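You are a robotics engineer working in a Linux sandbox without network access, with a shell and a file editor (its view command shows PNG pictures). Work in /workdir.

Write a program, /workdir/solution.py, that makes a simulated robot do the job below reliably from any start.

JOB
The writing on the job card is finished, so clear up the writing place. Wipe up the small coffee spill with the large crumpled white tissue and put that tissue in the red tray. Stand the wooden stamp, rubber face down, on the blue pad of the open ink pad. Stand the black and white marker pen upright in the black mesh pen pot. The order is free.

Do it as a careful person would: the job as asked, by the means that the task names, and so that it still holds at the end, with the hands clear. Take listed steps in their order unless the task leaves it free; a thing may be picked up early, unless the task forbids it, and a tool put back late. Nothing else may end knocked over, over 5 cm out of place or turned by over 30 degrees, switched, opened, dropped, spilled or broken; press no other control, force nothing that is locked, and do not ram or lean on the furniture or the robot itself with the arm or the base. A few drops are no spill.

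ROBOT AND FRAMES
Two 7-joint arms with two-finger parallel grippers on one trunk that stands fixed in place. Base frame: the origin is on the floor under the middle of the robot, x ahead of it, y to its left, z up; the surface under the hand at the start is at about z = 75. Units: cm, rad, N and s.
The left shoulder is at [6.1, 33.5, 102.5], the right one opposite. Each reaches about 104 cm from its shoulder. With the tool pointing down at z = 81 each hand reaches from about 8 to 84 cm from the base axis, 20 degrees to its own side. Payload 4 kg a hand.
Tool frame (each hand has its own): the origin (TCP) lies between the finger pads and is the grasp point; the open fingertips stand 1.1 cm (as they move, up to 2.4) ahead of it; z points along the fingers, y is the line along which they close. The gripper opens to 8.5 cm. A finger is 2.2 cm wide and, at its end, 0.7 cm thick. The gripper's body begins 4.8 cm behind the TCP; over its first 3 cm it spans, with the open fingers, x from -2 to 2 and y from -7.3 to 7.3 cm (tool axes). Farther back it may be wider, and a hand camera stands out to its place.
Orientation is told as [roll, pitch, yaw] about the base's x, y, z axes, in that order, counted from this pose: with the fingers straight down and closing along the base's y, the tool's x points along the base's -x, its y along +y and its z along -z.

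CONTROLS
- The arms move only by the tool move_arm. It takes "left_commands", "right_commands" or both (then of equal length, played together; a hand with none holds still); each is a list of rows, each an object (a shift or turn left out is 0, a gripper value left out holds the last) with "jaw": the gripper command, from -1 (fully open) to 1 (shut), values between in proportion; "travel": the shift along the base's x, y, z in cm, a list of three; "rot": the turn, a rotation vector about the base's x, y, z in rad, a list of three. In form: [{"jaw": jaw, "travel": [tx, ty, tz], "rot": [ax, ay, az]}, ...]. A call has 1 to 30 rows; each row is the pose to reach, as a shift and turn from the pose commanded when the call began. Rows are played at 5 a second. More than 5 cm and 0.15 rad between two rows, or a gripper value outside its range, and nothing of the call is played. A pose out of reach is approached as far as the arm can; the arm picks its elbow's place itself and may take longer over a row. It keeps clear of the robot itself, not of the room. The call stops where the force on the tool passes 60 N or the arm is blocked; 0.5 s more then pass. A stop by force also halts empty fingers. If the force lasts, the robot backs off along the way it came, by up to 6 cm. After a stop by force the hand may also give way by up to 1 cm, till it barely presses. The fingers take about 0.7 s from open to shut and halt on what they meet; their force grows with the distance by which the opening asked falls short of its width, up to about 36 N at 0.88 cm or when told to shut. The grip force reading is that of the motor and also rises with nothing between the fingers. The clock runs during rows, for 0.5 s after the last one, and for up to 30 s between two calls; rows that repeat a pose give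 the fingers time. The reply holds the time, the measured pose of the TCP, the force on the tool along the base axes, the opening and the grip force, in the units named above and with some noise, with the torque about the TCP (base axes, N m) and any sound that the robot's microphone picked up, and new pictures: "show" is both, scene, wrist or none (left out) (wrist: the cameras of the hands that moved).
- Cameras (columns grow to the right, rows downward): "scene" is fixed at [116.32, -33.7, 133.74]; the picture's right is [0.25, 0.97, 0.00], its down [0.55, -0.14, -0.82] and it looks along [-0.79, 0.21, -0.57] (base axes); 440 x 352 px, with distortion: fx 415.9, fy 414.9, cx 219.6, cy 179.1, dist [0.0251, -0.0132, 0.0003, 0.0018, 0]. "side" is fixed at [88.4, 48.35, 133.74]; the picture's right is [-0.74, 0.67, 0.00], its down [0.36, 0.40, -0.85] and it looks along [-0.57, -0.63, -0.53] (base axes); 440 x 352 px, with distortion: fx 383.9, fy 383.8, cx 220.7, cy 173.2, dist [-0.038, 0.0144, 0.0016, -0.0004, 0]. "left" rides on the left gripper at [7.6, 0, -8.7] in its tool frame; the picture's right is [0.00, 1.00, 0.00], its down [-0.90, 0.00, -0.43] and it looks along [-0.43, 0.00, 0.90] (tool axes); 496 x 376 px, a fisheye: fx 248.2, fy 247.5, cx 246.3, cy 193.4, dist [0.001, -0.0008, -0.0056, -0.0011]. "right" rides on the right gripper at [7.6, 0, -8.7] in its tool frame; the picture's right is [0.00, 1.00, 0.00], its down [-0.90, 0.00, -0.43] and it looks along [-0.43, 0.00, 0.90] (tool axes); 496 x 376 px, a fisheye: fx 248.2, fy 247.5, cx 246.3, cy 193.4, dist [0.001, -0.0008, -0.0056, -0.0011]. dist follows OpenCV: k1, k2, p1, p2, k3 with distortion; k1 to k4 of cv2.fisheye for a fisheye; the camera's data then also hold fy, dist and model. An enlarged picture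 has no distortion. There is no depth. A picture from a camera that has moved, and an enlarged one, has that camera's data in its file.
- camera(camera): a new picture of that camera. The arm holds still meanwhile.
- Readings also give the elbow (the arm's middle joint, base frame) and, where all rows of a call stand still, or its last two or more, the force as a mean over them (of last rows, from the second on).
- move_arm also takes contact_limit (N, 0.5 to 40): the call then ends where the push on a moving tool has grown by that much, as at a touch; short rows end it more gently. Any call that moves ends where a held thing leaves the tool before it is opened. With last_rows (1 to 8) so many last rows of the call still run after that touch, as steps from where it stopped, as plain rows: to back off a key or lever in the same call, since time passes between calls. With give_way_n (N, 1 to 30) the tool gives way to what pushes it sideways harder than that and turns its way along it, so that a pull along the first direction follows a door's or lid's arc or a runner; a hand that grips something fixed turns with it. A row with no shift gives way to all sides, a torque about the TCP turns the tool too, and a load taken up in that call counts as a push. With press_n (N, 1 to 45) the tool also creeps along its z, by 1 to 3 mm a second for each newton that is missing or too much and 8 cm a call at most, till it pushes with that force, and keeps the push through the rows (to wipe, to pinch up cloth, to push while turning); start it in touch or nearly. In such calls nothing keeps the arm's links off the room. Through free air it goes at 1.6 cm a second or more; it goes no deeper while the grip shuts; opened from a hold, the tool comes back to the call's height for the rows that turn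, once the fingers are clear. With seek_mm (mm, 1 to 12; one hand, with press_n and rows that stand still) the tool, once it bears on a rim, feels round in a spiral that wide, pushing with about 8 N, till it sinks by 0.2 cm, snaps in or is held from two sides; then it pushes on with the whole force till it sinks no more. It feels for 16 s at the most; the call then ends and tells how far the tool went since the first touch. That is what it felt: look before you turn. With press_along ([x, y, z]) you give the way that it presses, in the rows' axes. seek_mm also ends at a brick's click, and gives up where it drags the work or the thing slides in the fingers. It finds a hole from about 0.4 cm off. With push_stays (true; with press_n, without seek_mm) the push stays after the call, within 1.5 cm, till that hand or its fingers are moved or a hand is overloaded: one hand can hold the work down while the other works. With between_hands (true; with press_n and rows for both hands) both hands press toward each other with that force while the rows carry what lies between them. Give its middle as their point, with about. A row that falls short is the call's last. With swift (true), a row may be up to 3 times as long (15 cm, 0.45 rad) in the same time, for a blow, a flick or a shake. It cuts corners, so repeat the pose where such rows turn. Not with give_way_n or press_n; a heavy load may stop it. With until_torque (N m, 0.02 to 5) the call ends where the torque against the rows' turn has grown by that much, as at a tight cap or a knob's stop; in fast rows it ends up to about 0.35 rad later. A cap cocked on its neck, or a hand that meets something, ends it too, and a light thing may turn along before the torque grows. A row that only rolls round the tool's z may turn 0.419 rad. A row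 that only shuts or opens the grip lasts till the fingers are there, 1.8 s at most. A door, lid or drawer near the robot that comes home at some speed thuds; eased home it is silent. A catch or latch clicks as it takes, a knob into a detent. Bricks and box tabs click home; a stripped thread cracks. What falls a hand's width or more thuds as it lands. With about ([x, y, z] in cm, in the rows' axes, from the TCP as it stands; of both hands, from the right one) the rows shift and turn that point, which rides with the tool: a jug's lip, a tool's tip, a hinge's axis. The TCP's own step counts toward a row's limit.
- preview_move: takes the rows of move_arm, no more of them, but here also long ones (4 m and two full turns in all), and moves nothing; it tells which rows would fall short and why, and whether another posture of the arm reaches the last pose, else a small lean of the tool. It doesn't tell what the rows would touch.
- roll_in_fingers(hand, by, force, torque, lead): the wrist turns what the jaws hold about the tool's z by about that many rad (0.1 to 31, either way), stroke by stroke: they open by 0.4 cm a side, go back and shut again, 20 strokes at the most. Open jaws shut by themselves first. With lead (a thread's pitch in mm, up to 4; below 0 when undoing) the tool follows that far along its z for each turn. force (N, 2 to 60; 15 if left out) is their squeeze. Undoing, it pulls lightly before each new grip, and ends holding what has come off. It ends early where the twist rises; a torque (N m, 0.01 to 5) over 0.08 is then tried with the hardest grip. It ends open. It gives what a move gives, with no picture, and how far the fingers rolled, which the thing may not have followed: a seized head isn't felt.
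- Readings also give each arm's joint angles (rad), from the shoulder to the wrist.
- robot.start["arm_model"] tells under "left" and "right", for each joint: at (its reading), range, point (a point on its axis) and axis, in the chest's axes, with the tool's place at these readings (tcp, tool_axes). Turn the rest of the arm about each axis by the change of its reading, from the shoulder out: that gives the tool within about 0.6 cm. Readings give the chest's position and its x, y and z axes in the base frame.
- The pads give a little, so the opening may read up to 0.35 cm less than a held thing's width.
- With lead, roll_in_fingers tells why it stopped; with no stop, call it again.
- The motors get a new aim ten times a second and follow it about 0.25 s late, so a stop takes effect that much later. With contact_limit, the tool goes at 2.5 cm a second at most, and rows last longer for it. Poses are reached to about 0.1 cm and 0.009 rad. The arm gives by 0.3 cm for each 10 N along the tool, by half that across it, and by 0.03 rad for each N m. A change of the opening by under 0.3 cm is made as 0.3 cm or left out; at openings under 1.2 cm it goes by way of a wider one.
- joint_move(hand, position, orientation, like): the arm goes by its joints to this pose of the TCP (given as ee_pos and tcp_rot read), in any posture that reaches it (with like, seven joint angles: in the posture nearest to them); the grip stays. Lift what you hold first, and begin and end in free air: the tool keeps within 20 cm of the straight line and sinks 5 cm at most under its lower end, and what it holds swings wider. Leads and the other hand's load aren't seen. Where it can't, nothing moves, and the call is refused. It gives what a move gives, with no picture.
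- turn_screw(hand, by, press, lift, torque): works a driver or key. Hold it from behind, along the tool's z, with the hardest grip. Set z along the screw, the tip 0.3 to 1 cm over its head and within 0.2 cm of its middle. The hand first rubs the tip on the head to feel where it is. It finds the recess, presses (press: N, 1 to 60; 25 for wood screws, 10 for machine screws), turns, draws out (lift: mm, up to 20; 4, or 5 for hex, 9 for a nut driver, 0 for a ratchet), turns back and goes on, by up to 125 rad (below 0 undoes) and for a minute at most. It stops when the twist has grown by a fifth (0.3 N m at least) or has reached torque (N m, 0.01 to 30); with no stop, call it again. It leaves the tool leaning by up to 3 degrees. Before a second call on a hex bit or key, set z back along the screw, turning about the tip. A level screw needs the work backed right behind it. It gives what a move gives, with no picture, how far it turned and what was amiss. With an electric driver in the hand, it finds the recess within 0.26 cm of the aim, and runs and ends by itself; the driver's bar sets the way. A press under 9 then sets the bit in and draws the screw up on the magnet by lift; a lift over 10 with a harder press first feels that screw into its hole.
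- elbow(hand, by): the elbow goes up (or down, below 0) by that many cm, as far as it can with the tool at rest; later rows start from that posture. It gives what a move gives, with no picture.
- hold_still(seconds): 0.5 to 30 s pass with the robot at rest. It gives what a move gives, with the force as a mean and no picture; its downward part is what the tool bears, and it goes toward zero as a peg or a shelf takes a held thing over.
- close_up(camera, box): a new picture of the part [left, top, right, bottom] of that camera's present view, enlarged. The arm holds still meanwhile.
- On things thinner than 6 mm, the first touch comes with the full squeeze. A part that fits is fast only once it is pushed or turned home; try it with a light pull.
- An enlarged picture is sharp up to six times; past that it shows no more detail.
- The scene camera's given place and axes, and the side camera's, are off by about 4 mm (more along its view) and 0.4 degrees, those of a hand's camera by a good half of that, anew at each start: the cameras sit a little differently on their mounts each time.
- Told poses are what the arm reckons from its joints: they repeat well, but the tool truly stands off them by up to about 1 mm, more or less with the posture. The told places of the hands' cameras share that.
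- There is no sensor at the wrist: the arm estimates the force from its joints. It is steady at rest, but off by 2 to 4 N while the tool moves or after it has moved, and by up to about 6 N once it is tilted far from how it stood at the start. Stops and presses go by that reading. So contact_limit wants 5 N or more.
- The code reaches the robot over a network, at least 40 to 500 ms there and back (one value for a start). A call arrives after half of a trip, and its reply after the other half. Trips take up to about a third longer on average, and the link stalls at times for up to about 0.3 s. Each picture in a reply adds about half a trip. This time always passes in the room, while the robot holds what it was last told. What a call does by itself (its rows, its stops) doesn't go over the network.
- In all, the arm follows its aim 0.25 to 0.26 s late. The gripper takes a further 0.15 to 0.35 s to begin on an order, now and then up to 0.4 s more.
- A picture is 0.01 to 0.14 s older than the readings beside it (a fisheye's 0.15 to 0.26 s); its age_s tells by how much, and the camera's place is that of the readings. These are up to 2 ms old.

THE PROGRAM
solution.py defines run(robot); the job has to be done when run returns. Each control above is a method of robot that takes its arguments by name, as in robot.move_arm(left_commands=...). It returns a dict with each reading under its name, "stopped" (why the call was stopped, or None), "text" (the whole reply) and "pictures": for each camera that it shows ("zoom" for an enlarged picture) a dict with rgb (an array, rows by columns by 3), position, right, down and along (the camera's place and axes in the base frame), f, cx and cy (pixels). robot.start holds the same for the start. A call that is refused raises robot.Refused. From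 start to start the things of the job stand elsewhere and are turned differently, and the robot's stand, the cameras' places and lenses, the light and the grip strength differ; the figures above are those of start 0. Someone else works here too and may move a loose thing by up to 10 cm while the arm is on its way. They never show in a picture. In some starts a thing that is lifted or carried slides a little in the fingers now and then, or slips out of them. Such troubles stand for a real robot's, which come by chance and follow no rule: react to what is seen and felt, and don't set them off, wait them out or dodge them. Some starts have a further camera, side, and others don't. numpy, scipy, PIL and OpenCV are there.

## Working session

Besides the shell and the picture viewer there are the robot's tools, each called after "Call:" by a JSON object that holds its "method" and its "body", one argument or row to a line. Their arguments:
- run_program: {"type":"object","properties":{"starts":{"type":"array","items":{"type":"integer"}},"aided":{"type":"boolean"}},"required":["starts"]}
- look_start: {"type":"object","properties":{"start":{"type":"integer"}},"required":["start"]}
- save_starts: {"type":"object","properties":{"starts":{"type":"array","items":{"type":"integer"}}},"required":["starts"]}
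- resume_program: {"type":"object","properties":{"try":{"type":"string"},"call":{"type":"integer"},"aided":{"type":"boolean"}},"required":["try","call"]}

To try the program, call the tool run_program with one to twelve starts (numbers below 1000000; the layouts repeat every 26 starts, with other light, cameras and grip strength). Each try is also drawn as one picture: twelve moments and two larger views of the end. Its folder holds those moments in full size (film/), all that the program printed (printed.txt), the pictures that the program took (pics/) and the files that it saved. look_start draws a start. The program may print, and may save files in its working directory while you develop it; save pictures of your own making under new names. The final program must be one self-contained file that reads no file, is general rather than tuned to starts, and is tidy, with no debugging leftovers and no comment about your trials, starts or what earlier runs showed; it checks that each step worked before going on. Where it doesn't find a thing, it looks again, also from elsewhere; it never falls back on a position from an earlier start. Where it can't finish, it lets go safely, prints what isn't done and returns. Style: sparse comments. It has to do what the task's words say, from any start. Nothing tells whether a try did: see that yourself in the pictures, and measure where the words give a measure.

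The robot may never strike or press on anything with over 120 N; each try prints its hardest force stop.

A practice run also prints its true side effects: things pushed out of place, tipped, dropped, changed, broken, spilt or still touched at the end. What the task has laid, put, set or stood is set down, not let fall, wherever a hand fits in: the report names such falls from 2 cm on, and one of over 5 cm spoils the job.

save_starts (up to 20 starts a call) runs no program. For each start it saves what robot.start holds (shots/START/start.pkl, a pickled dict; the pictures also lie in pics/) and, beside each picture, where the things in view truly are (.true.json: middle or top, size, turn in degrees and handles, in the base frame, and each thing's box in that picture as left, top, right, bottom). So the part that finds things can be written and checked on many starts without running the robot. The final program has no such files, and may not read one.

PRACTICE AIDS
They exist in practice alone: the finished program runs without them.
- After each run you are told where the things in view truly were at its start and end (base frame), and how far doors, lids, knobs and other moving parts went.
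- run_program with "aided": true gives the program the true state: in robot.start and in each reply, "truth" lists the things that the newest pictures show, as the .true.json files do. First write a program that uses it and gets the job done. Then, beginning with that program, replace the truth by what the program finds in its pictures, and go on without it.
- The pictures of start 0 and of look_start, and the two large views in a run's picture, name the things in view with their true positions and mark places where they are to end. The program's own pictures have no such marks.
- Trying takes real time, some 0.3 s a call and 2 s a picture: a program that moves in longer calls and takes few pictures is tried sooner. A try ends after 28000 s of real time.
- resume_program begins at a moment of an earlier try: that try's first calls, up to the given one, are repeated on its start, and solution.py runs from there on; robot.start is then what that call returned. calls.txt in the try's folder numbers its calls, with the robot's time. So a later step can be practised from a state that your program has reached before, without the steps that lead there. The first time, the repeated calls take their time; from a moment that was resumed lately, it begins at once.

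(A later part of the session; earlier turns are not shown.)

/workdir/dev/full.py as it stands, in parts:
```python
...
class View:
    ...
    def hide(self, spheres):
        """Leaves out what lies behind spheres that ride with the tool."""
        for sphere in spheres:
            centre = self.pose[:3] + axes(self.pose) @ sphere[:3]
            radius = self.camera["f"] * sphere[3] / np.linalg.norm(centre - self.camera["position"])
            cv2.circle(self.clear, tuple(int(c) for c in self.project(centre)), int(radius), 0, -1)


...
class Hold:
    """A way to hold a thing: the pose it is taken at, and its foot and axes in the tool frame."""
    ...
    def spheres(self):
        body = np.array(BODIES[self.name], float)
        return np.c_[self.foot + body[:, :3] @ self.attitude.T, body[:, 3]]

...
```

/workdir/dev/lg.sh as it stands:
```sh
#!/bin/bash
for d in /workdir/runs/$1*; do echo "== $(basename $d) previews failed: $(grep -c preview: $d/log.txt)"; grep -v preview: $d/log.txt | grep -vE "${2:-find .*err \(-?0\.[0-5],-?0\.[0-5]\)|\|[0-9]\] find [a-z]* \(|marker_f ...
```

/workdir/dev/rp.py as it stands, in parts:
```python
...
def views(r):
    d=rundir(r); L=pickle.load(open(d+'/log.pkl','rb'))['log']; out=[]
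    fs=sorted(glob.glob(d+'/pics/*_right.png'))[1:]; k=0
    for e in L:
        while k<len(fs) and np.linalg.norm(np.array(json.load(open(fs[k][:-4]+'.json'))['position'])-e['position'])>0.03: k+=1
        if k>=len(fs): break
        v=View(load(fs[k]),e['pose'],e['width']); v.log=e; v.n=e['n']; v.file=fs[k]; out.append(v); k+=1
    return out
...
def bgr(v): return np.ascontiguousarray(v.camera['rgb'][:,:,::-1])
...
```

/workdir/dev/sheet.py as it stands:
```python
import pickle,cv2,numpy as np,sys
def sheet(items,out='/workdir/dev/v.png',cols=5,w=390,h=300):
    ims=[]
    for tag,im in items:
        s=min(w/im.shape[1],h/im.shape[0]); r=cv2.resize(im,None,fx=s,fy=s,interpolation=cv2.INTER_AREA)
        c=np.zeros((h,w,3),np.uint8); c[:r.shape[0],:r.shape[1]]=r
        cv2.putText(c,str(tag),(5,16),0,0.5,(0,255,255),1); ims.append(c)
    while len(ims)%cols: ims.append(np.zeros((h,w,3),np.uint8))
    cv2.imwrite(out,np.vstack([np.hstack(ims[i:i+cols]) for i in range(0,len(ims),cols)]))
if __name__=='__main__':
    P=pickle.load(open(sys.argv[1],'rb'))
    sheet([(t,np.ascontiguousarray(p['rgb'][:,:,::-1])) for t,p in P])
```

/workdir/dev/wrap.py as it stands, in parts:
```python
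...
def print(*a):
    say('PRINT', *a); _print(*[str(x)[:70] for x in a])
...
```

```bash
/workdir/dev/lg.sh 014 '\|[0-9]\] find'
```

```text
== 014_start3 previews failed: 0
[27|6] CHECK marker_first False {'centre': [50.0, 11.0, 75.9], 'tilt': 0, 'yaw': 90.0}
[27|7] plan 2.4 (60,3,78)(-187,0) (68,-10,78)(-180,0)
[42|12] grip 0 -> 0.21 at (60.53,2.84,78.12)
[66|19] stain 1.68 (68.1,-9.2,75.0) 1.00
[88|25] stain 0.00 (68.2,-9.7,75.0) 1.00
[106|29]   stop: stopped in row 29 (right hand): the force on the tool passed its limit at 60 N ( [68.37, -10.48, 77.41] [0.3, 1.5
[106|29] PRINT Setback: stopped in row 29 (right hand): the force on the tool passed its limit at 60 N (the readings are from afte
[129|37] stain 0.00 (68.2,-9.7,75.0) 1.00
[150|43] stain 0.00 (68.2,-9.7,75.0) 1.00
[150|44] plan 32.6 (60,-42,78)(-283,-14)
[154|45] held tissue w 0.21 foot (61.4,-34.6,82.3) tilt 14 T [61.0, -34.8, 83.1] tilt None foot None
[154|45] find tray (59.5,-41.8,75.4) y167 s0.61   err (-0.2,-0.3) -90d
[154|46] plan 18.6 (60,-42,78)(-193,-14)
[160|47] held tissue w 0.21 foot (52.6,-40.2,82.4) tilt 14 T [52.8, -40.6, 83.1] tilt None foot None
[160|47] find tray (59.7,-41.7,75.4) y77 s0.52   err (-0.0,-0.2) 0d
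[160|48] plan 25.7 (60,-42,78)(-283,-14)
[166|49] held tissue w 0.21 foot (61.2,-34.9,82.4) tilt 14 T [60.8, -35.1, 83.2] tilt None foot None
[166|49] find tray (59.5,-42.2,75.4) y165 s0.61   err (-0.2,-0.7) 88d
[166|50] plan 17.3 (60,-42,78)(-194,-14)
[172|51] held tissue w 0.21 foot (52.7,-40.4,82.5) tilt 14 T [52.9, -40.8, 83.2] tilt None foot None
[172|51] find tray (59.8,-41.8,75.4) y78 s0.53   err (0.1,-0.3) 2d
[172|52] plan 24.0 (60,-42,78)(-282,-14)
[179|53] held tissue w 0.21 foot (61.3,-35.0,82.4) tilt 14 T [60.8, -35.2, 83.1] tilt None foot None
[179|53] find tray (59.4,-42.3,75.4) y167 s0.61   err (-0.3,-0.8) -90d
[179|53] PRINT Setback: the tray could not be pinned down
[181|56] plan 17.8 (60,-42,78)(-193,-14)
[186|57] held tissue w 0.21 foot (52.6,-40.7,82.4) tilt 14 T [52.7, -41.1, 83.2] tilt None foot None
[186|57] find tray (59.7,-41.8,75.4) y78 s0.53   err (-0.0,-0.3) 2d
[186|58] plan 23.8 (60,-42,78)(-282,-14)
[192|59] held tissue w 0.21 foot (61.1,-34.9,82.4) tilt 14 T [60.7, -35.1, 83.1] tilt None foot None
[192|59] find tray (59.3,-42.3,75.4) y167 s0.61   err (-0.4,-0.8) -90d
[192|60] plan 18.1 (60,-42,78)(-193,-14)
[199|61] held tissue w 0.21 foot (52.6,-40.7,82.4) tilt 14 T [52.7, -41.0, 83.1] tilt None foot None
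[199|61] find tray (59.8,-41.8,75.4) y80 s0.53   err (0.1,-0.3) 3d
[199|62] plan 24.0 (60,-42,78)(-280,-14)
[205|63] held tissue w 0.21 foot (61.0,-34.9,82.4) tilt 15 T [60.6, -35.1, 83.1] tilt None foot None
[205|63] find tray (59.4,-42.2,75.4) y167 s0.61   err (-0.3,-0.7) -90d
[205|64] plan 17.7 (60,-42,78)(-193,-14)
[211|65] held tissue w 0.21 foot (52.6,-40.6,82.4) tilt 14 T [52.8, -40.9, 83.1] tilt None foot None
[211|65] find tray (59.8,-41.8,75.4) y78 s0.53   err (0.1,-0.3) 2d
```

```bash
cd /workdir/dev; awk '$1>=10 && $1<=43 || $1>=100' ../runs/014_start3/moves.txt | python3 -c "
import sys,re
for l in sys.stdin:
    b=re.findall(r'\[[^\]]*\]',l); h=l.split(); print(h[0],h[1],h[2],b[0],b[4],l.split(']')[5].split('|')[0],l.split('|')[1][:35] if 'stopped' in l else '')
"; python3 - <<'E'
from rp import *
V={v.n:v for v in views('14_3')}; items=[]
for n in (19,25,43,45,47):
    v=V[n]; h=v.log['hold']; v.hide(Hold(**h).spheres())
    im=bgr(v); im[v.clear==0,0]//=2; items.append((n,im))
f=sorted(glob.glob('../runs/014_start3/film/*'))
print([x.split('/')[-1] for x in f])
items+=[(x.split('/')[-1],cv2.imread(x)) for x in f[-3:]]
sheet(items,cols=4,w=490,h=380)
E
```

```text
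10 37.2 1 [60.59, 2.83, 82.67] [0.0, 1.6, -0.6]  6.05 0.0  
11 39.7 10 [60.52, 2.83, 78.11] [-1.1, 2.1, 0.0]  6.01 0.0  
12 42.1 5 [60.53, 2.84, 78.12] [-1.2, 2.1, 0.0]  0.21 23.5  
13 43.2 3 [60.55, 2.87, 81.16] [0.5, 1.6, -1.0]  0.21 23.8  
14 46.9 15 [68.17, -9.71, 81.19] [-0.8, 2.8, -1.2]  0.21 24.2  
15 49.8 10 [68.2, -9.68, 77.45] [-1.8, 2.7, 0.0]  0.21 24.1   right joints allow a turn about th
16 56.4 30 [68.14, -7.28, 77.47] [8.5, 29.8, -3.9]  0.21 23.7  
17 62.9 30 [68.26, -11.7, 77.43] [0.8, 5.6, 4.5]  0.21 24.2  
18 64.1 3 [68.28, -12.12, 80.17] [-1.0, 1.6, -1.3]  0.21 24.0  
19 66.3 8 [61.21, -13.68, 89.02] [-0.3, 0.3, -0.6]  0.21 23.5  
20 68.6 8 [68.05, -9.21, 81.21] [0.0, 2.4, -1.2]  0.21 24.0  
21 71.4 11 [68.09, -9.18, 77.42] [-1.3, 1.1, 2.5]  0.21 23.4  
22 78.0 30 [68.14, -9.33, 77.41] [0.4, 0.6, 2.2]  0.21 23.6  
23 84.5 30 [67.97, -8.9, 77.41] [-0.2, 4.0, 1.4]  0.21 24.1  
24 85.7 3 [67.93, -8.89, 80.35] [0.0, 0.7, -1.2]  0.21 23.5  
25 87.9 8 [61.21, -13.64, 89.03] [-1.0, 1.8, -2.3]  0.21 23.7  
26 90.2 8 [68.16, -9.66, 81.19] [-2.4, 2.4, -1.7]  0.21 23.8  
27 92.8 10 [68.22, -9.69, 77.4] [-2.5, 1.8, 1.7]  0.21 23.9  
28 99.4 30 [68.26, -9.81, 77.44] [1.9, 0.2, 2.6]  0.21 23.7  
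29 105.6 30 [68.37, -10.48, 77.41] [0.3, 1.5, -0.2]  0.21 23.8   right joints allow a turn about th
30 106.5 2 [68.35, -10.35, 77.42] [0.9, 1.8, -1.4]  0.21 23.8  
31 107.9 3 [68.31, -10.23, 82.5] [-0.5, 2.7, -1.4]  0.21 23.9  
32 109.1 3 [68.21, -9.61, 81.24] [-0.8, 3.0, -0.9]  0.21 23.7  
33 111.9 11 [68.15, -9.53, 77.4] [-1.7, 1.6, 1.2]  0.21 23.8  
34 118.5 30 [68.29, -9.65, 77.44] [2.1, -1.1, 2.3]  0.21 23.8  
35 125.0 30 [68.09, -9.16, 77.4] [0.6, 5.6, 2.1]  0.21 23.1  
36 126.3 3 [68.06, -9.0, 80.42] [-0.3, 1.6, -0.4]  0.21 23.7  
37 128.6 8 [61.22, -13.59, 89.05] [0.8, 1.4, -1.1]  0.21 23.9  
38 130.8 8 [68.15, -9.59, 81.24] [-1.5, 2.2, -1.4]  0.21 23.9  
39 134.0 11 [68.19, -9.53, 77.42] [-0.4, 1.7, 1.4]  0.21 23.8   right joints allow a turn about th
40 140.5 30 [68.26, -9.74, 77.42] [2.2, 0.8, 1.8]  0.21 23.7  
41 147.1 30 [68.13, -9.33, 77.44] [0.5, 4.8, 1.4]  0.21 23.5  
42 148.2 3 [68.08, -9.35, 80.44] [-0.5, 1.2, -2.3]  0.21 23.9  
43 150.5 8 [61.27, -13.72, 88.97] [1.0, 2.1, -0.7]  0.21 23.2  
101 307.9 26 [61.09, -35.57, 84.68] [-0.5, 0.9, -0.5]  0.21 23.3  
102 309.2 2 [61.1, -35.58, 84.7] [-0.4, 0.9, -0.6]  0.21 23.7  
103 310.3 3 [61.11, -35.6, 89.75] [-0.3, 2.1, -1.1]  0.21 23.9  
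104 315.2 21 [60.52, 2.82, 84.07] [0.2, 2.5, -1.3]  0.21 24.0  
105 318.4 13 [60.51, 2.8, 77.61] [0.3, 0.8, -0.3]  0.21 23.7  
106 321.0 5 [60.56, 2.85, 77.58] [0.0, 1.8, -2.2]  6.05 0.1  
107 322.7 6 [60.61, 2.81, 84.64] [0.7, 1.0, -1.7]  6.05 0.0  
['00_0s.png', '01_35s.png', '02_56s.png', '03_69s.png', '04_90s.png', '05_112s.png', '06_134s.png', '07_173s.png', '08_211s.png', '09_237s.png', '10_284s.png', '11_323s.png']
```

View /workdir/dev/v.png

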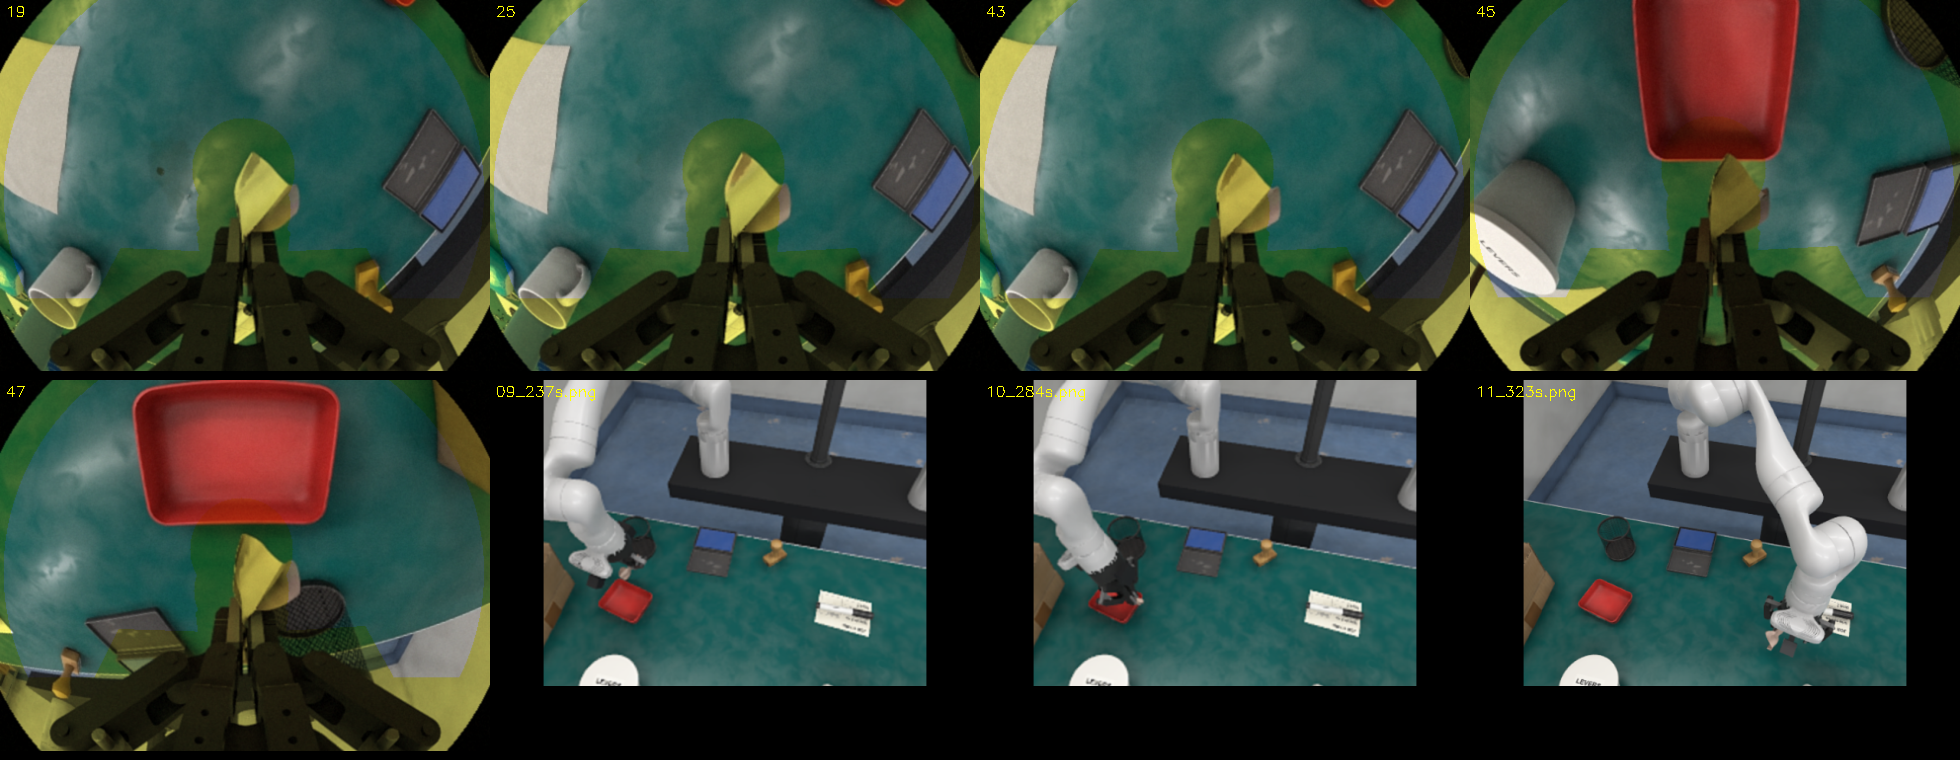

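```bash
cd /workdir/dev; cat p1.py
```

```text
"""Clears the writing place: stamp onto the ink pad, marker into the pen pot,
spill wiped up with the tissue, tissue into the red tray.

The right arm does the work and finds everything with its hand camera.
Units are cm and rad. A hand pose is [x, y, z, yaw, pitch].
"""
from contextlib import suppress
from dataclasses import dataclass

import cv2
import numpy as np
from scipy import ndimage
from scipy.spatial.transform import Rotation

TABLE = 75.0
UP = np.array([0.0, 0.0, 1.0])
DOWN = np.diag([-1.0, 1.0, -1.0])
WORK_AREA = (16.0, 84.0, -68.0, 36.0)

PAD_SIZE, PAD_TOP = (9.6, 5.8), TABLE + 1.4
TRAY_SIZE, TRAY_FLOOR, TRAY_RIM = (11.0, 8.5), TABLE + 0.4, TABLE + 2.8
POT_RADIUS, POT_FLOOR, POT_RIM = 4.0, TABLE + 0.4, TABLE + 9.8
CARD_SIZE = (12.7, 9.0)
STAMP_BLOCK, STAMP_KNOB, STAMP_HEIGHT = (6.0, 3.2), 6.4, 7.8
MARKER_LENGTH, MARKER_RADIUS, MARKER_CAP, MARKER_PLUG = 13.5, 0.9, 4.9, 0.85


# ---------------------------------------------------------------- geometry

def ramp(value, zero, one):
    return np.clip((value - zero) / (one - zero), 0, 1)


def wrap(angle, period=2 * np.pi):
    return (angle + period / 2) % period - period / 2


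def heading(angle):
    return np.array([np.cos(angle), np.sin(angle), 0.0])


def turn(yaw, pitch=0.0, roll=0.0):
    return Rotation.from_euler("xyz", [roll, pitch, yaw]).as_matrix()


def axes(pose):
    """Tool axes. The camera is on the side opposite to heading(yaw); a pitch above 0 points the fingers to that side."""
    return turn(pose[3], pose[4]) @ DOWN


def pose_at(point, yaw, pitch=0.0, offset=(0.0, 0.0, 0.0)):
    """The hand pose that puts `offset` (tool frame) at `point`."""
    return np.r_[np.asarray(point) - turn(yaw, pitch) @ DOWN @ np.asarray(offset), yaw, pitch]


def shifted(pose, shift):
    return pose + np.r_[shift, 0.0, 0.0]


def apart(a, b):
    return float(np.hypot(a[0] - b[0], a[1] - b[1]))


def box_corners(xs, ys, zs):
    return np.array([[x, y, z] for x in xs for y in ys for z in zs], float)


def finger_reach(width):
    """How far the fingertips stand ahead of the TCP."""
    return np.sqrt(5.7 ** 2 - (width / 2 - 0.6) ** 2) - 3.3


def climb(score, start, steps, halvings=4):
    """Pattern search for a maximum."""
    best, steps = np.array(start, float), np.array(steps, float)
    top = score(best)
    for _ in range(halvings):
        for _ in range(12):
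            before = top
            for step in np.r_[np.diag(steps), -np.diag(steps)]:
                value = score(best + step)
                if value > top:
                    best, top = best + step, value
            if top == before:
                break
        steps /= 2
    return best, top


@dataclass
class Thing:
    at: np.ndarray
    yaw: float = 0.0
    score: float = 0.0
    size: tuple = (0.0, 0.0)
    lying: str = ""

    def local(self, points):
        return (np.asarray(points) - self.at) @ turn(self.yaw)


class Grid:
    def __init__(self, area, step):
        self.step = step
        self.x, self.y = np.meshgrid(np.arange(area[0], area[1] + step / 2, step),
                                     np.arange(area[2], area[3] + step / 2, step), indexing="ij")

    @classmethod
    def around(cls, point, radius, step):
        if point is None:
            return cls(WORK_AREA, step)
        return cls((point[0] - radius, point[0] + radius, point[1] - radius, point[1] + radius), step)

    def points(self, z):
        return np.stack([self.x, self.y, np.full_like(self.x, z)], -1)

    def disc(self, radius):
        size = 2 * int(round(radius / self.step)) + 1
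        return cv2.getStructuringElement(cv2.MORPH_ELLIPSE, (size, size))

    def patch(self, radius, yaw=0.0):
        """Coordinates of a kernel's cells along and across the direction yaw."""
        line = np.arange(-int(radius / self.step), int(radius / self.step) + 1) * self.step
        x, y = np.meshgrid(line, line, indexing="ij")
        return x * np.cos(yaw) + y * np.sin(yaw), y * np.cos(yaw) - x * np.sin(yaw)


# ---------------------------------------------------------------- pictures

class View:
    """A picture with colours taken relative to the green table's."""

    def __init__(self, picture, pose=None, width=None):
        self.camera, self.pose = picture, pose
        self.frame = np.array([picture["right"], picture["down"], picture["along"]], float).T
        rgb = cv2.GaussianBlur(picture["rgb"].astype(np.float32), (0, 0), 0.7) + 2
        r, g, b = rgb.transpose(2, 0, 1)
        green = (g > 1.35 * r) & (g > 0.85 * b) & (g > 25)
        table = np.median(rgb[green], 0) if green.sum() > 200 else np.array([50.0, 110.0, 106.0])
        cast = float(table[2] / table[1] / 0.96)
        r, g, b = r * cast / table[1], g / table[1], b / cast / table[1]
        self.rgb = np.dstack([r, g, b]).astype(np.float32)
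        red, blue = r / g, b / g
        neutral = ramp(red, 0.68, 0.88) * ramp(red, 1.45, 1.25) * ramp(blue, 1.3, 1.15)
        self.maps = {
            "table": ramp(red, 0.9, 0.8) * ramp(blue, 1.2, 1.1) * ramp(blue, 0.75, 0.85) * ramp(g, 0.35, 0.5),
            "blue": ramp(blue, 1.2, 1.4) * ramp(red, 1.1, 0.95),
            "red": ramp(red, 1.4, 1.8) * ramp(blue, 0.68, 0.78),
            "wood": ramp(r / b, 1.25, 1.5) * ramp(red, 0.95, 1.05) * ramp(red, 1.7, 1.55) * ramp(blue, 0.9, 0.82) * ramp(g, 0.25, 0.4),
            "pale": ramp(g, 1.05, 1.45) * ramp(red, 0.84, 0.93) * ramp(r / b, 1.55, 1.35) * ramp(blue, 1.2, 1.1),
            "dark": ramp(g, 1.45, 1.1) * np.maximum(neutral * ramp(r / b, 1.6, 1.35), ramp(g, 0.6, 0.4) * ramp(red, 1.6, 1.3)),
            "stain": ramp(g, 0.95, 0.6) * ramp(red, 0.6, 0.8) * ramp(red, 1.7, 1.5),
        }
        self.clear = self._clear_of_hand(width)

    def _clear_of_hand(self, width):
        rows, columns = self.rgb.shape[:2]
        clear = np.ones((rows, columns), np.uint8)
        if self.pose is None:
            return clear
        v, u = np.mgrid[:rows, :columns]
        clear[np.hypot(u - self.camera["cx"], v - self.camera["cy"]) > 0.98 * self.camera["f"]] = 0
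        tool, tip = axes(self.pose).T, finger_reach(width)
        for side in (-1, 1):
            finger = np.r_[box_corners((-1.35, 1.35), side * (width / 2 + np.array([-0.25, 1.0])), (tip + 0.2, tip - 4.5)),
                           box_corners((-1.5, 1.5), (side * (width / 2 + 1.9),), (tip - 2.5,))]
            links = box_corners((-2, 2.1), side * (width / 2 + np.array([0.0, 2.0, 4.5])), (tip - 4.6, -7.5))
            for part in (finger, links):
                cv2.fillConvexPoly(clear, cv2.convexHull(self.project(self.pose[:3] + part @ tool).astype(np.int32)), 0)
        clear[int(self.project(self.pose[:3] + np.array([0.0, 0.0, -2.5]) @ tool)[1]):] = 0
        return clear

    def project(self, points):
        c = self.camera
        x, y, z = np.moveaxis((np.asarray(points, float) - c["position"]) @ self.frame, -1, 0)
        k = c.get("dist", (0, 0, 0, 0, 0))
        if c.get("model") == "fisheye":
            r = np.hypot(x, y) + 1e-9
            t = np.minimum(np.arctan2(r, z), 1.4)
            s = t * t
            scale = t * (1 + s * (k[0] + s * (k[1] + s * (k[2] + s * k[3])))) / r
            x, y = x * scale, y * scale
        else:
            z = np.maximum(z, 1e-3)
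            x, y = x / z, y / z
            s = np.minimum(x * x + y * y, 1.0)
            scale = 1 + s * (k[0] + s * (k[1] + s * k[4]))
            x, y = (x * scale + 2 * k[2] * x * y + k[3] * (s + 2 * x * x),
                    y * scale + 2 * k[3] * x * y + k[2] * (s + 2 * y * y))
        return np.stack([c["cx"] + c["f"] * x, c["cy"] + c.get("fy", c["f"]) * y], -1)

    def sample(self, image, points):
        """Values of an image at a 2-D array of points, and where these are in plain view."""
        pixels = np.clip(self.project(points), -10, 5000).astype(np.float32)
        values = cv2.remap(image, pixels, None, cv2.INTER_LINEAR, borderMode=cv2.BORDER_REPLICATE)
        return values, cv2.remap(self.clear, pixels, None, cv2.INTER_NEAREST) > 0

    def hide(self, spheres):
        """Leaves out what lies behind spheres that ride with the tool."""
        for sphere in spheres:
            centre = self.pose[:3] + axes(self.pose) @ sphere[:3]
            radius = self.camera["f"] * sphere[3] / np.linalg.norm(centre - self.camera["position"])
            cv2.circle(self.clear, tuple(int(c) for c in self.project(centre)), int(radius), 0, -1)


def plan_view(views, colour, grid, z, unseen, least=False):
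    """A colour map projected onto the level z: the mean over the views, or the least."""
    stack = np.ma.stack([np.ma.masked_array(values, ~seen) for values, seen in
                         (view.sample(view.maps[colour], grid.points(z)) for view in views)])
    return (stack.min(0) if least else stack.mean(0)).filled(unseen).astype(np.float32)


def box(u, v, length, width, middle=0.0):
    return ramp(length / 2 - abs(u - middle), -0.15, 0.15) * ramp(width / 2 - abs(v), -0.15, 0.15)


def ring(u, v, inner, outer):
    r = np.hypot(u, v)
    return ramp(r - inner, -0.15, 0.15) * ramp(outer - r, -0.15, 0.15)


def unit(kernel):
    return kernel / kernel.sum()


def outlined(u, v, length, width, middle=0.0, border=1.2):
    inside = box(u, v, length, width, middle)
    return unit(inside) - unit(box(u, v, length + 2 * border, width + 2 * border, middle) - inside)


def match(views, near, layers, kernels, period, least, z=TABLE):
    """Finds the place and turn at which kernels(u, v) fit the layers (colour, level) best."""
    reach = 9.0

    def best(grid, yaws, margin):
        maps = [plan_view(views, colour, grid, level, 0.3) for colour, level in layers]
        found = None
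        for yaw in yaws:
            fit = sum(cv2.filter2D(image, -1, kernel.astype(np.float32), borderType=cv2.BORDER_REPLICATE)
                      for image, kernel in zip(maps, kernels(*grid.patch(reach, yaw))))
            if margin:
                fit[:margin] = fit[-margin:] = fit[:, :margin] = fit[:, -margin:] = -1
            cell = np.unravel_index(fit.argmax(), fit.shape)
            if found is None or fit[cell] > found.score:
                found = Thing(np.array([grid.x[cell], grid.y[cell], z]), yaw, float(fit[cell]))
        return found

    rough = best(Grid.around(near, 21, 0.4 if period else 0.2), np.arange(0, period, np.radians(10)) if period else [0.0], 0)
    fine = best(Grid.around(rough.at, reach + 1.2, 0.15), rough.yaw + np.radians(np.arange(-7.5, 8, 1.5) if period else [0]), int(reach / 0.15))
    return fine if fine.score > least else None


# ---------------------------------------------------------------- finding the things

def find_pad(views, near=None):
    length, width = np.add(PAD_SIZE, 0.75)  # the pad's dark frame looks blue as well
    return match(views, near, [("blue", PAD_TOP)], lambda u, v: [outlined(u, v, length, width)], np.pi, 0.55, PAD_TOP)


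def find_tray(views, near=None):
    def kernels(u, v):
        return [outlined(u, v, *TRAY_SIZE) / 2, outlined(u, v, TRAY_SIZE[0] - 0.6, TRAY_SIZE[1] - 0.6) / 2]
    return match(views, near, [("red", TRAY_RIM), ("red", TABLE + 0.5)], kernels, np.pi, 0.35, TRAY_FLOOR)


def find_card(views, near=None):
    return match(views, near, [("pale", TABLE)], lambda u, v: [outlined(u, v, *CARD_SIZE)], np.pi, 0.45)


def find_pot(views, near=None):
    def kernels(u, v):
        rim = unit(ring(u, v, 3.5, 4.0)) - 0.65 * unit(ring(u, v, 4.25, 4.9)) - 0.35 * unit(ring(u, v, 2.7, 3.25))
        return [0.7 * rim, 0.3 * (unit(ring(u, v, -1, 3.6)) - unit(ring(u, v, 4.2, 5.2)))]
    return match(views, near, [("dark", POT_RIM - 0.2), ("dark", POT_FLOOR)], kernels, 0, 0.25, POT_FLOOR)


def find_marker(views, near=None):
    """The marker lying down; its yaw points to the cap."""
    barrel = MARKER_LENGTH - MARKER_CAP - MARKER_PLUG

    def kernels(u, v):
        cap = outlined(u, v, MARKER_CAP, 2 * MARKER_RADIUS, (MARKER_LENGTH - MARKER_CAP) / 2, 0.8)
        plug = outlined(u, v, MARKER_PLUG, 1.6, (MARKER_PLUG - MARKER_LENGTH) / 2, 0.6)
        white = unit(box(u, v, barrel, 1.5, (MARKER_PLUG - MARKER_CAP) / 2))
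        return [0.5 * cap + 0.2 * plug, 0.3 * white]
    level = TABLE + MARKER_RADIUS
    return match(views, near, [("dark", level + 0.2), ("pale", level + 0.4)], kernels, 2 * np.pi, 0.58, level)


def find_spill(views, near=None):
    def kernels(u, v):
        return [0.6 * unit(ring(u, v, -1, 0.9)) - 0.6 * unit(ring(u, v, 2.4, 3.4)), 0.4 * unit(ring(u, v, 2.4, 3.4))]
    spill = match(views, near, [("stain", TABLE), ("table", TABLE)], kernels, 0, 0.66)
    if spill:
        grid = Grid.around(spill.at, 2.6, 0.1)
        stain = plan_view(views, "stain", grid, TABLE, 0) > 0.4
        if stain.any():
            spill.at = grid.points(TABLE)[stain].mean(0)
    return spill


def blob_shape(points):
    """Middle, direction, length and width of a cloud of points on a level."""
    middle = points.mean(0)
    along = np.linalg.eigh(np.cov((points - middle)[:, :2].T))[1][:, 1]
    thing = Thing(middle, float(np.arctan2(along[1], along[0])))
    low, high = np.percentile(thing.local(points), [1, 99], axis=0)
    thing.at = middle + turn(thing.yaw) @ ((low + high) / 2)
    thing.size = tuple((high - low)[:2])
    return thing


def find_tissue(views, near=None, card=None):
    """A pale, narrow blob. Broad pale things (card, mug, cloth, tub) and the marker are taken away first."""
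    grid, level = Grid.around(near, 22, 0.2), TABLE + 1.4
    pale = plan_view(views, "pale", grid, level, -1, least=True)
    unseen = pale < 0
    mask = cv2.morphologyEx((pale > 0.4).astype(np.uint8), cv2.MORPH_CLOSE, grid.disc(0.2))
    solid = ndimage.binary_fill_holes(cv2.morphologyEx(mask, cv2.MORPH_CLOSE, grid.disc(0.4))).astype(np.uint8)
    broad = np.zeros_like(mask)
    for yaw in np.radians(np.arange(0, 90, 7.5)):
        broad |= cv2.morphologyEx(solid, cv2.MORPH_OPEN, (box(*grid.patch(5, yaw), 5.8, 5.8) > 0.5).astype(np.uint8))
    mask[cv2.dilate(broad, grid.disc(0.4)) > 0] = 0
    if card:
        eye = views[-1].camera["position"]
        behind = eye + (grid.points(level) - eye) * (eye[2] - TABLE) / (eye[2] - level)
        u, v, _ = np.moveaxis(card.local(behind), -1, 0)
        mask[box(u, v, CARD_SIZE[0] + 1, CARD_SIZE[1] + 1) > 0.5] = 0
    labels, count = ndimage.label(cv2.morphologyEx(mask, cv2.MORPH_OPEN, grid.disc(0.4)))
    ground = np.maximum(plan_view(views, "table", grid, level, 0.5), plan_view(views, "red", grid, level, 0))
    found = []
    for label in range(1, count + 1):
        blob = labels == label
        area = blob.sum() * grid.step ** 2
        if not 5 < area < 60:
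            continue
        thing = blob_shape(grid.points(level)[blob])
        border = (cv2.dilate(blob.astype(np.uint8), grid.disc(1.4)) > cv2.dilate(blob.astype(np.uint8), grid.disc(0.6)))
        thing.score = float(ground[border].mean() * ramp(area, 3, 14) * ramp(thing.size[0], 17, 14)
                            * ramp(thing.size[1], 1.2, 2.0) * ramp(thing.size[1], 9, 3.5) * (1 - unseen[border].mean()))
        if near is not None:
            thing.score *= float(ramp(apart(thing.at, near), 45, 0))
        found.append(thing)
    best = max(found, key=lambda thing: thing.score, default=None)
    return best if best and best.score > 0.4 else None


def lathe(*rings):
    angles = np.linspace(0, 2 * np.pi, 14, endpoint=False)
    return np.array([[r * np.cos(a), r * np.sin(a), z] for z, r in rings for a in angles])


STAMP_PARTS = [box_corners((-2.85, 2.85), (-1.45, 1.45), (0.6, 2.3)), lathe((2.3, 0.9), (4.9, 0.85)),
               lathe((4.9, 0.85), (STAMP_KNOB, 1.52), (7.6, 1.35), (STAMP_HEIGHT, 0.4))]
STAMP_POINTS = np.concatenate(STAMP_PARTS) - STAMP_KNOB * UP
STAMP_SPLITS = np.cumsum([len(part) for part in STAMP_PARTS])[:-1]
# The stamp's resting attitudes, with the knob's height; when it lies, its foot is toward +x.
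STAMP_RESTS = {"": (np.eye(3), STAMP_KNOB),
               "side": (turn(0, -np.pi / 2) @ turn(np.pi / 2), 1.6),
               "end": (turn(0, -np.pi / 2 - 0.33), 1.6)}


class Outline:
    """Tells how well the stamp, in some pose, covers the wood-coloured patch near a point of a view."""

    def __init__(self, view, point, ignore=None):
        self.view = view
        around = view.project(point + box_corners((-8, 8), (-8, 8), (-2, 2)))
        self.corner = np.clip(around.min(0), 0, np.array(view.clear.shape[::-1]) - 8).astype(int)
        far = np.maximum(around.max(0).astype(int), self.corner + 8)
        window = np.s_[self.corner[1]:far[1], self.corner[0]:far[0]]
        wood = (view.maps["wood"][window] > 0.5).astype(np.uint8)
        wood = cv2.morphologyEx(wood, cv2.MORPH_CLOSE, np.ones((3, 3), np.uint8))
        labels, count = ndimage.label(ndimage.binary_fill_holes(wood))
        areas = np.bincount(labels.ravel(), minlength=2)[1:]
        self.counts = view.clear[window] > 0
        if ignore is not None:
            self.counts &= ~ignore[window] | (labels > 0)
        wood = np.isin(labels, 1 + np.flatnonzero(areas > 0.1 * areas.max())).astype(np.float32)
        blur = 0.2 * view.camera["f"] / np.linalg.norm(point - view.camera["position"])
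        self.wood = cv2.GaussianBlur(wood, (0, 0), blur) * self.counts
        self.area = self.wood.sum()

    def overlap(self, knob, attitude):
        pixels = (self.view.project(knob + STAMP_POINTS @ attitude.T) - self.corner) * 8
        drawn = np.zeros(self.wood.shape, np.uint8)
        for part in np.split(pixels.astype(np.int32), STAMP_SPLITS):
            cv2.fillConvexPoly(drawn, cv2.convexHull(part), 1, shift=3)
        drawn = (drawn > 0) & self.counts
        shared = self.wood[drawn].sum()
        return shared / max(1, np.count_nonzero(drawn) + self.area - shared)


def find_stamp(views, near=None, ground=lambda point: TABLE):
    """The stamp, standing or lying; its place is that of the knob."""
    grid = Grid.around(near, 21, 0.25)
    found = []
    for view in views:
        wood = (plan_view([view], "wood", grid, TABLE + 3, 0) > 0.5).astype(np.uint8)
        labels, count = ndimage.label(cv2.morphologyEx(wood, cv2.MORPH_CLOSE, grid.disc(0.5)))
        for label in range(1, count + 1):
            if not 7 < (labels == label).sum() * grid.step ** 2 < 50:
                continue
            middle = grid.points(TABLE + 3)[labels == label].mean(0)
            outline, floor = Outline(view, middle), ground(middle)
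            for lying, (attitude, height) in STAMP_RESTS.items():
                def fit(p):
                    return outline.overlap(np.array([p[0], p[1], floor + height]), turn(p[2]) @ attitude)
                yaws = np.arange(0, 2 * np.pi if lying else np.pi, np.pi / 6)
                first = max((np.r_[(middle - (3.4 if lying else 0) * heading(yaw))[:2], yaw] for yaw in yaws), key=fit)
                p, score = climb(fit, first, (0.8, 0.8, 0.25))
                seen = view.sample(view.maps["wood"], (middle + box_corners((-3, 0, 3), (-3, 0, 3), (0,)))[None])[1].mean()
                score *= (0.96 if lying else 1) * (0.7 + 0.3 * seen)
                found.append(Thing(np.array([p[0], p[1], floor + height]), p[2], score, lying=lying))
    best = max(found, key=lambda thing: thing.score, default=None)
    return best if best and best.score > 0.5 else None
```

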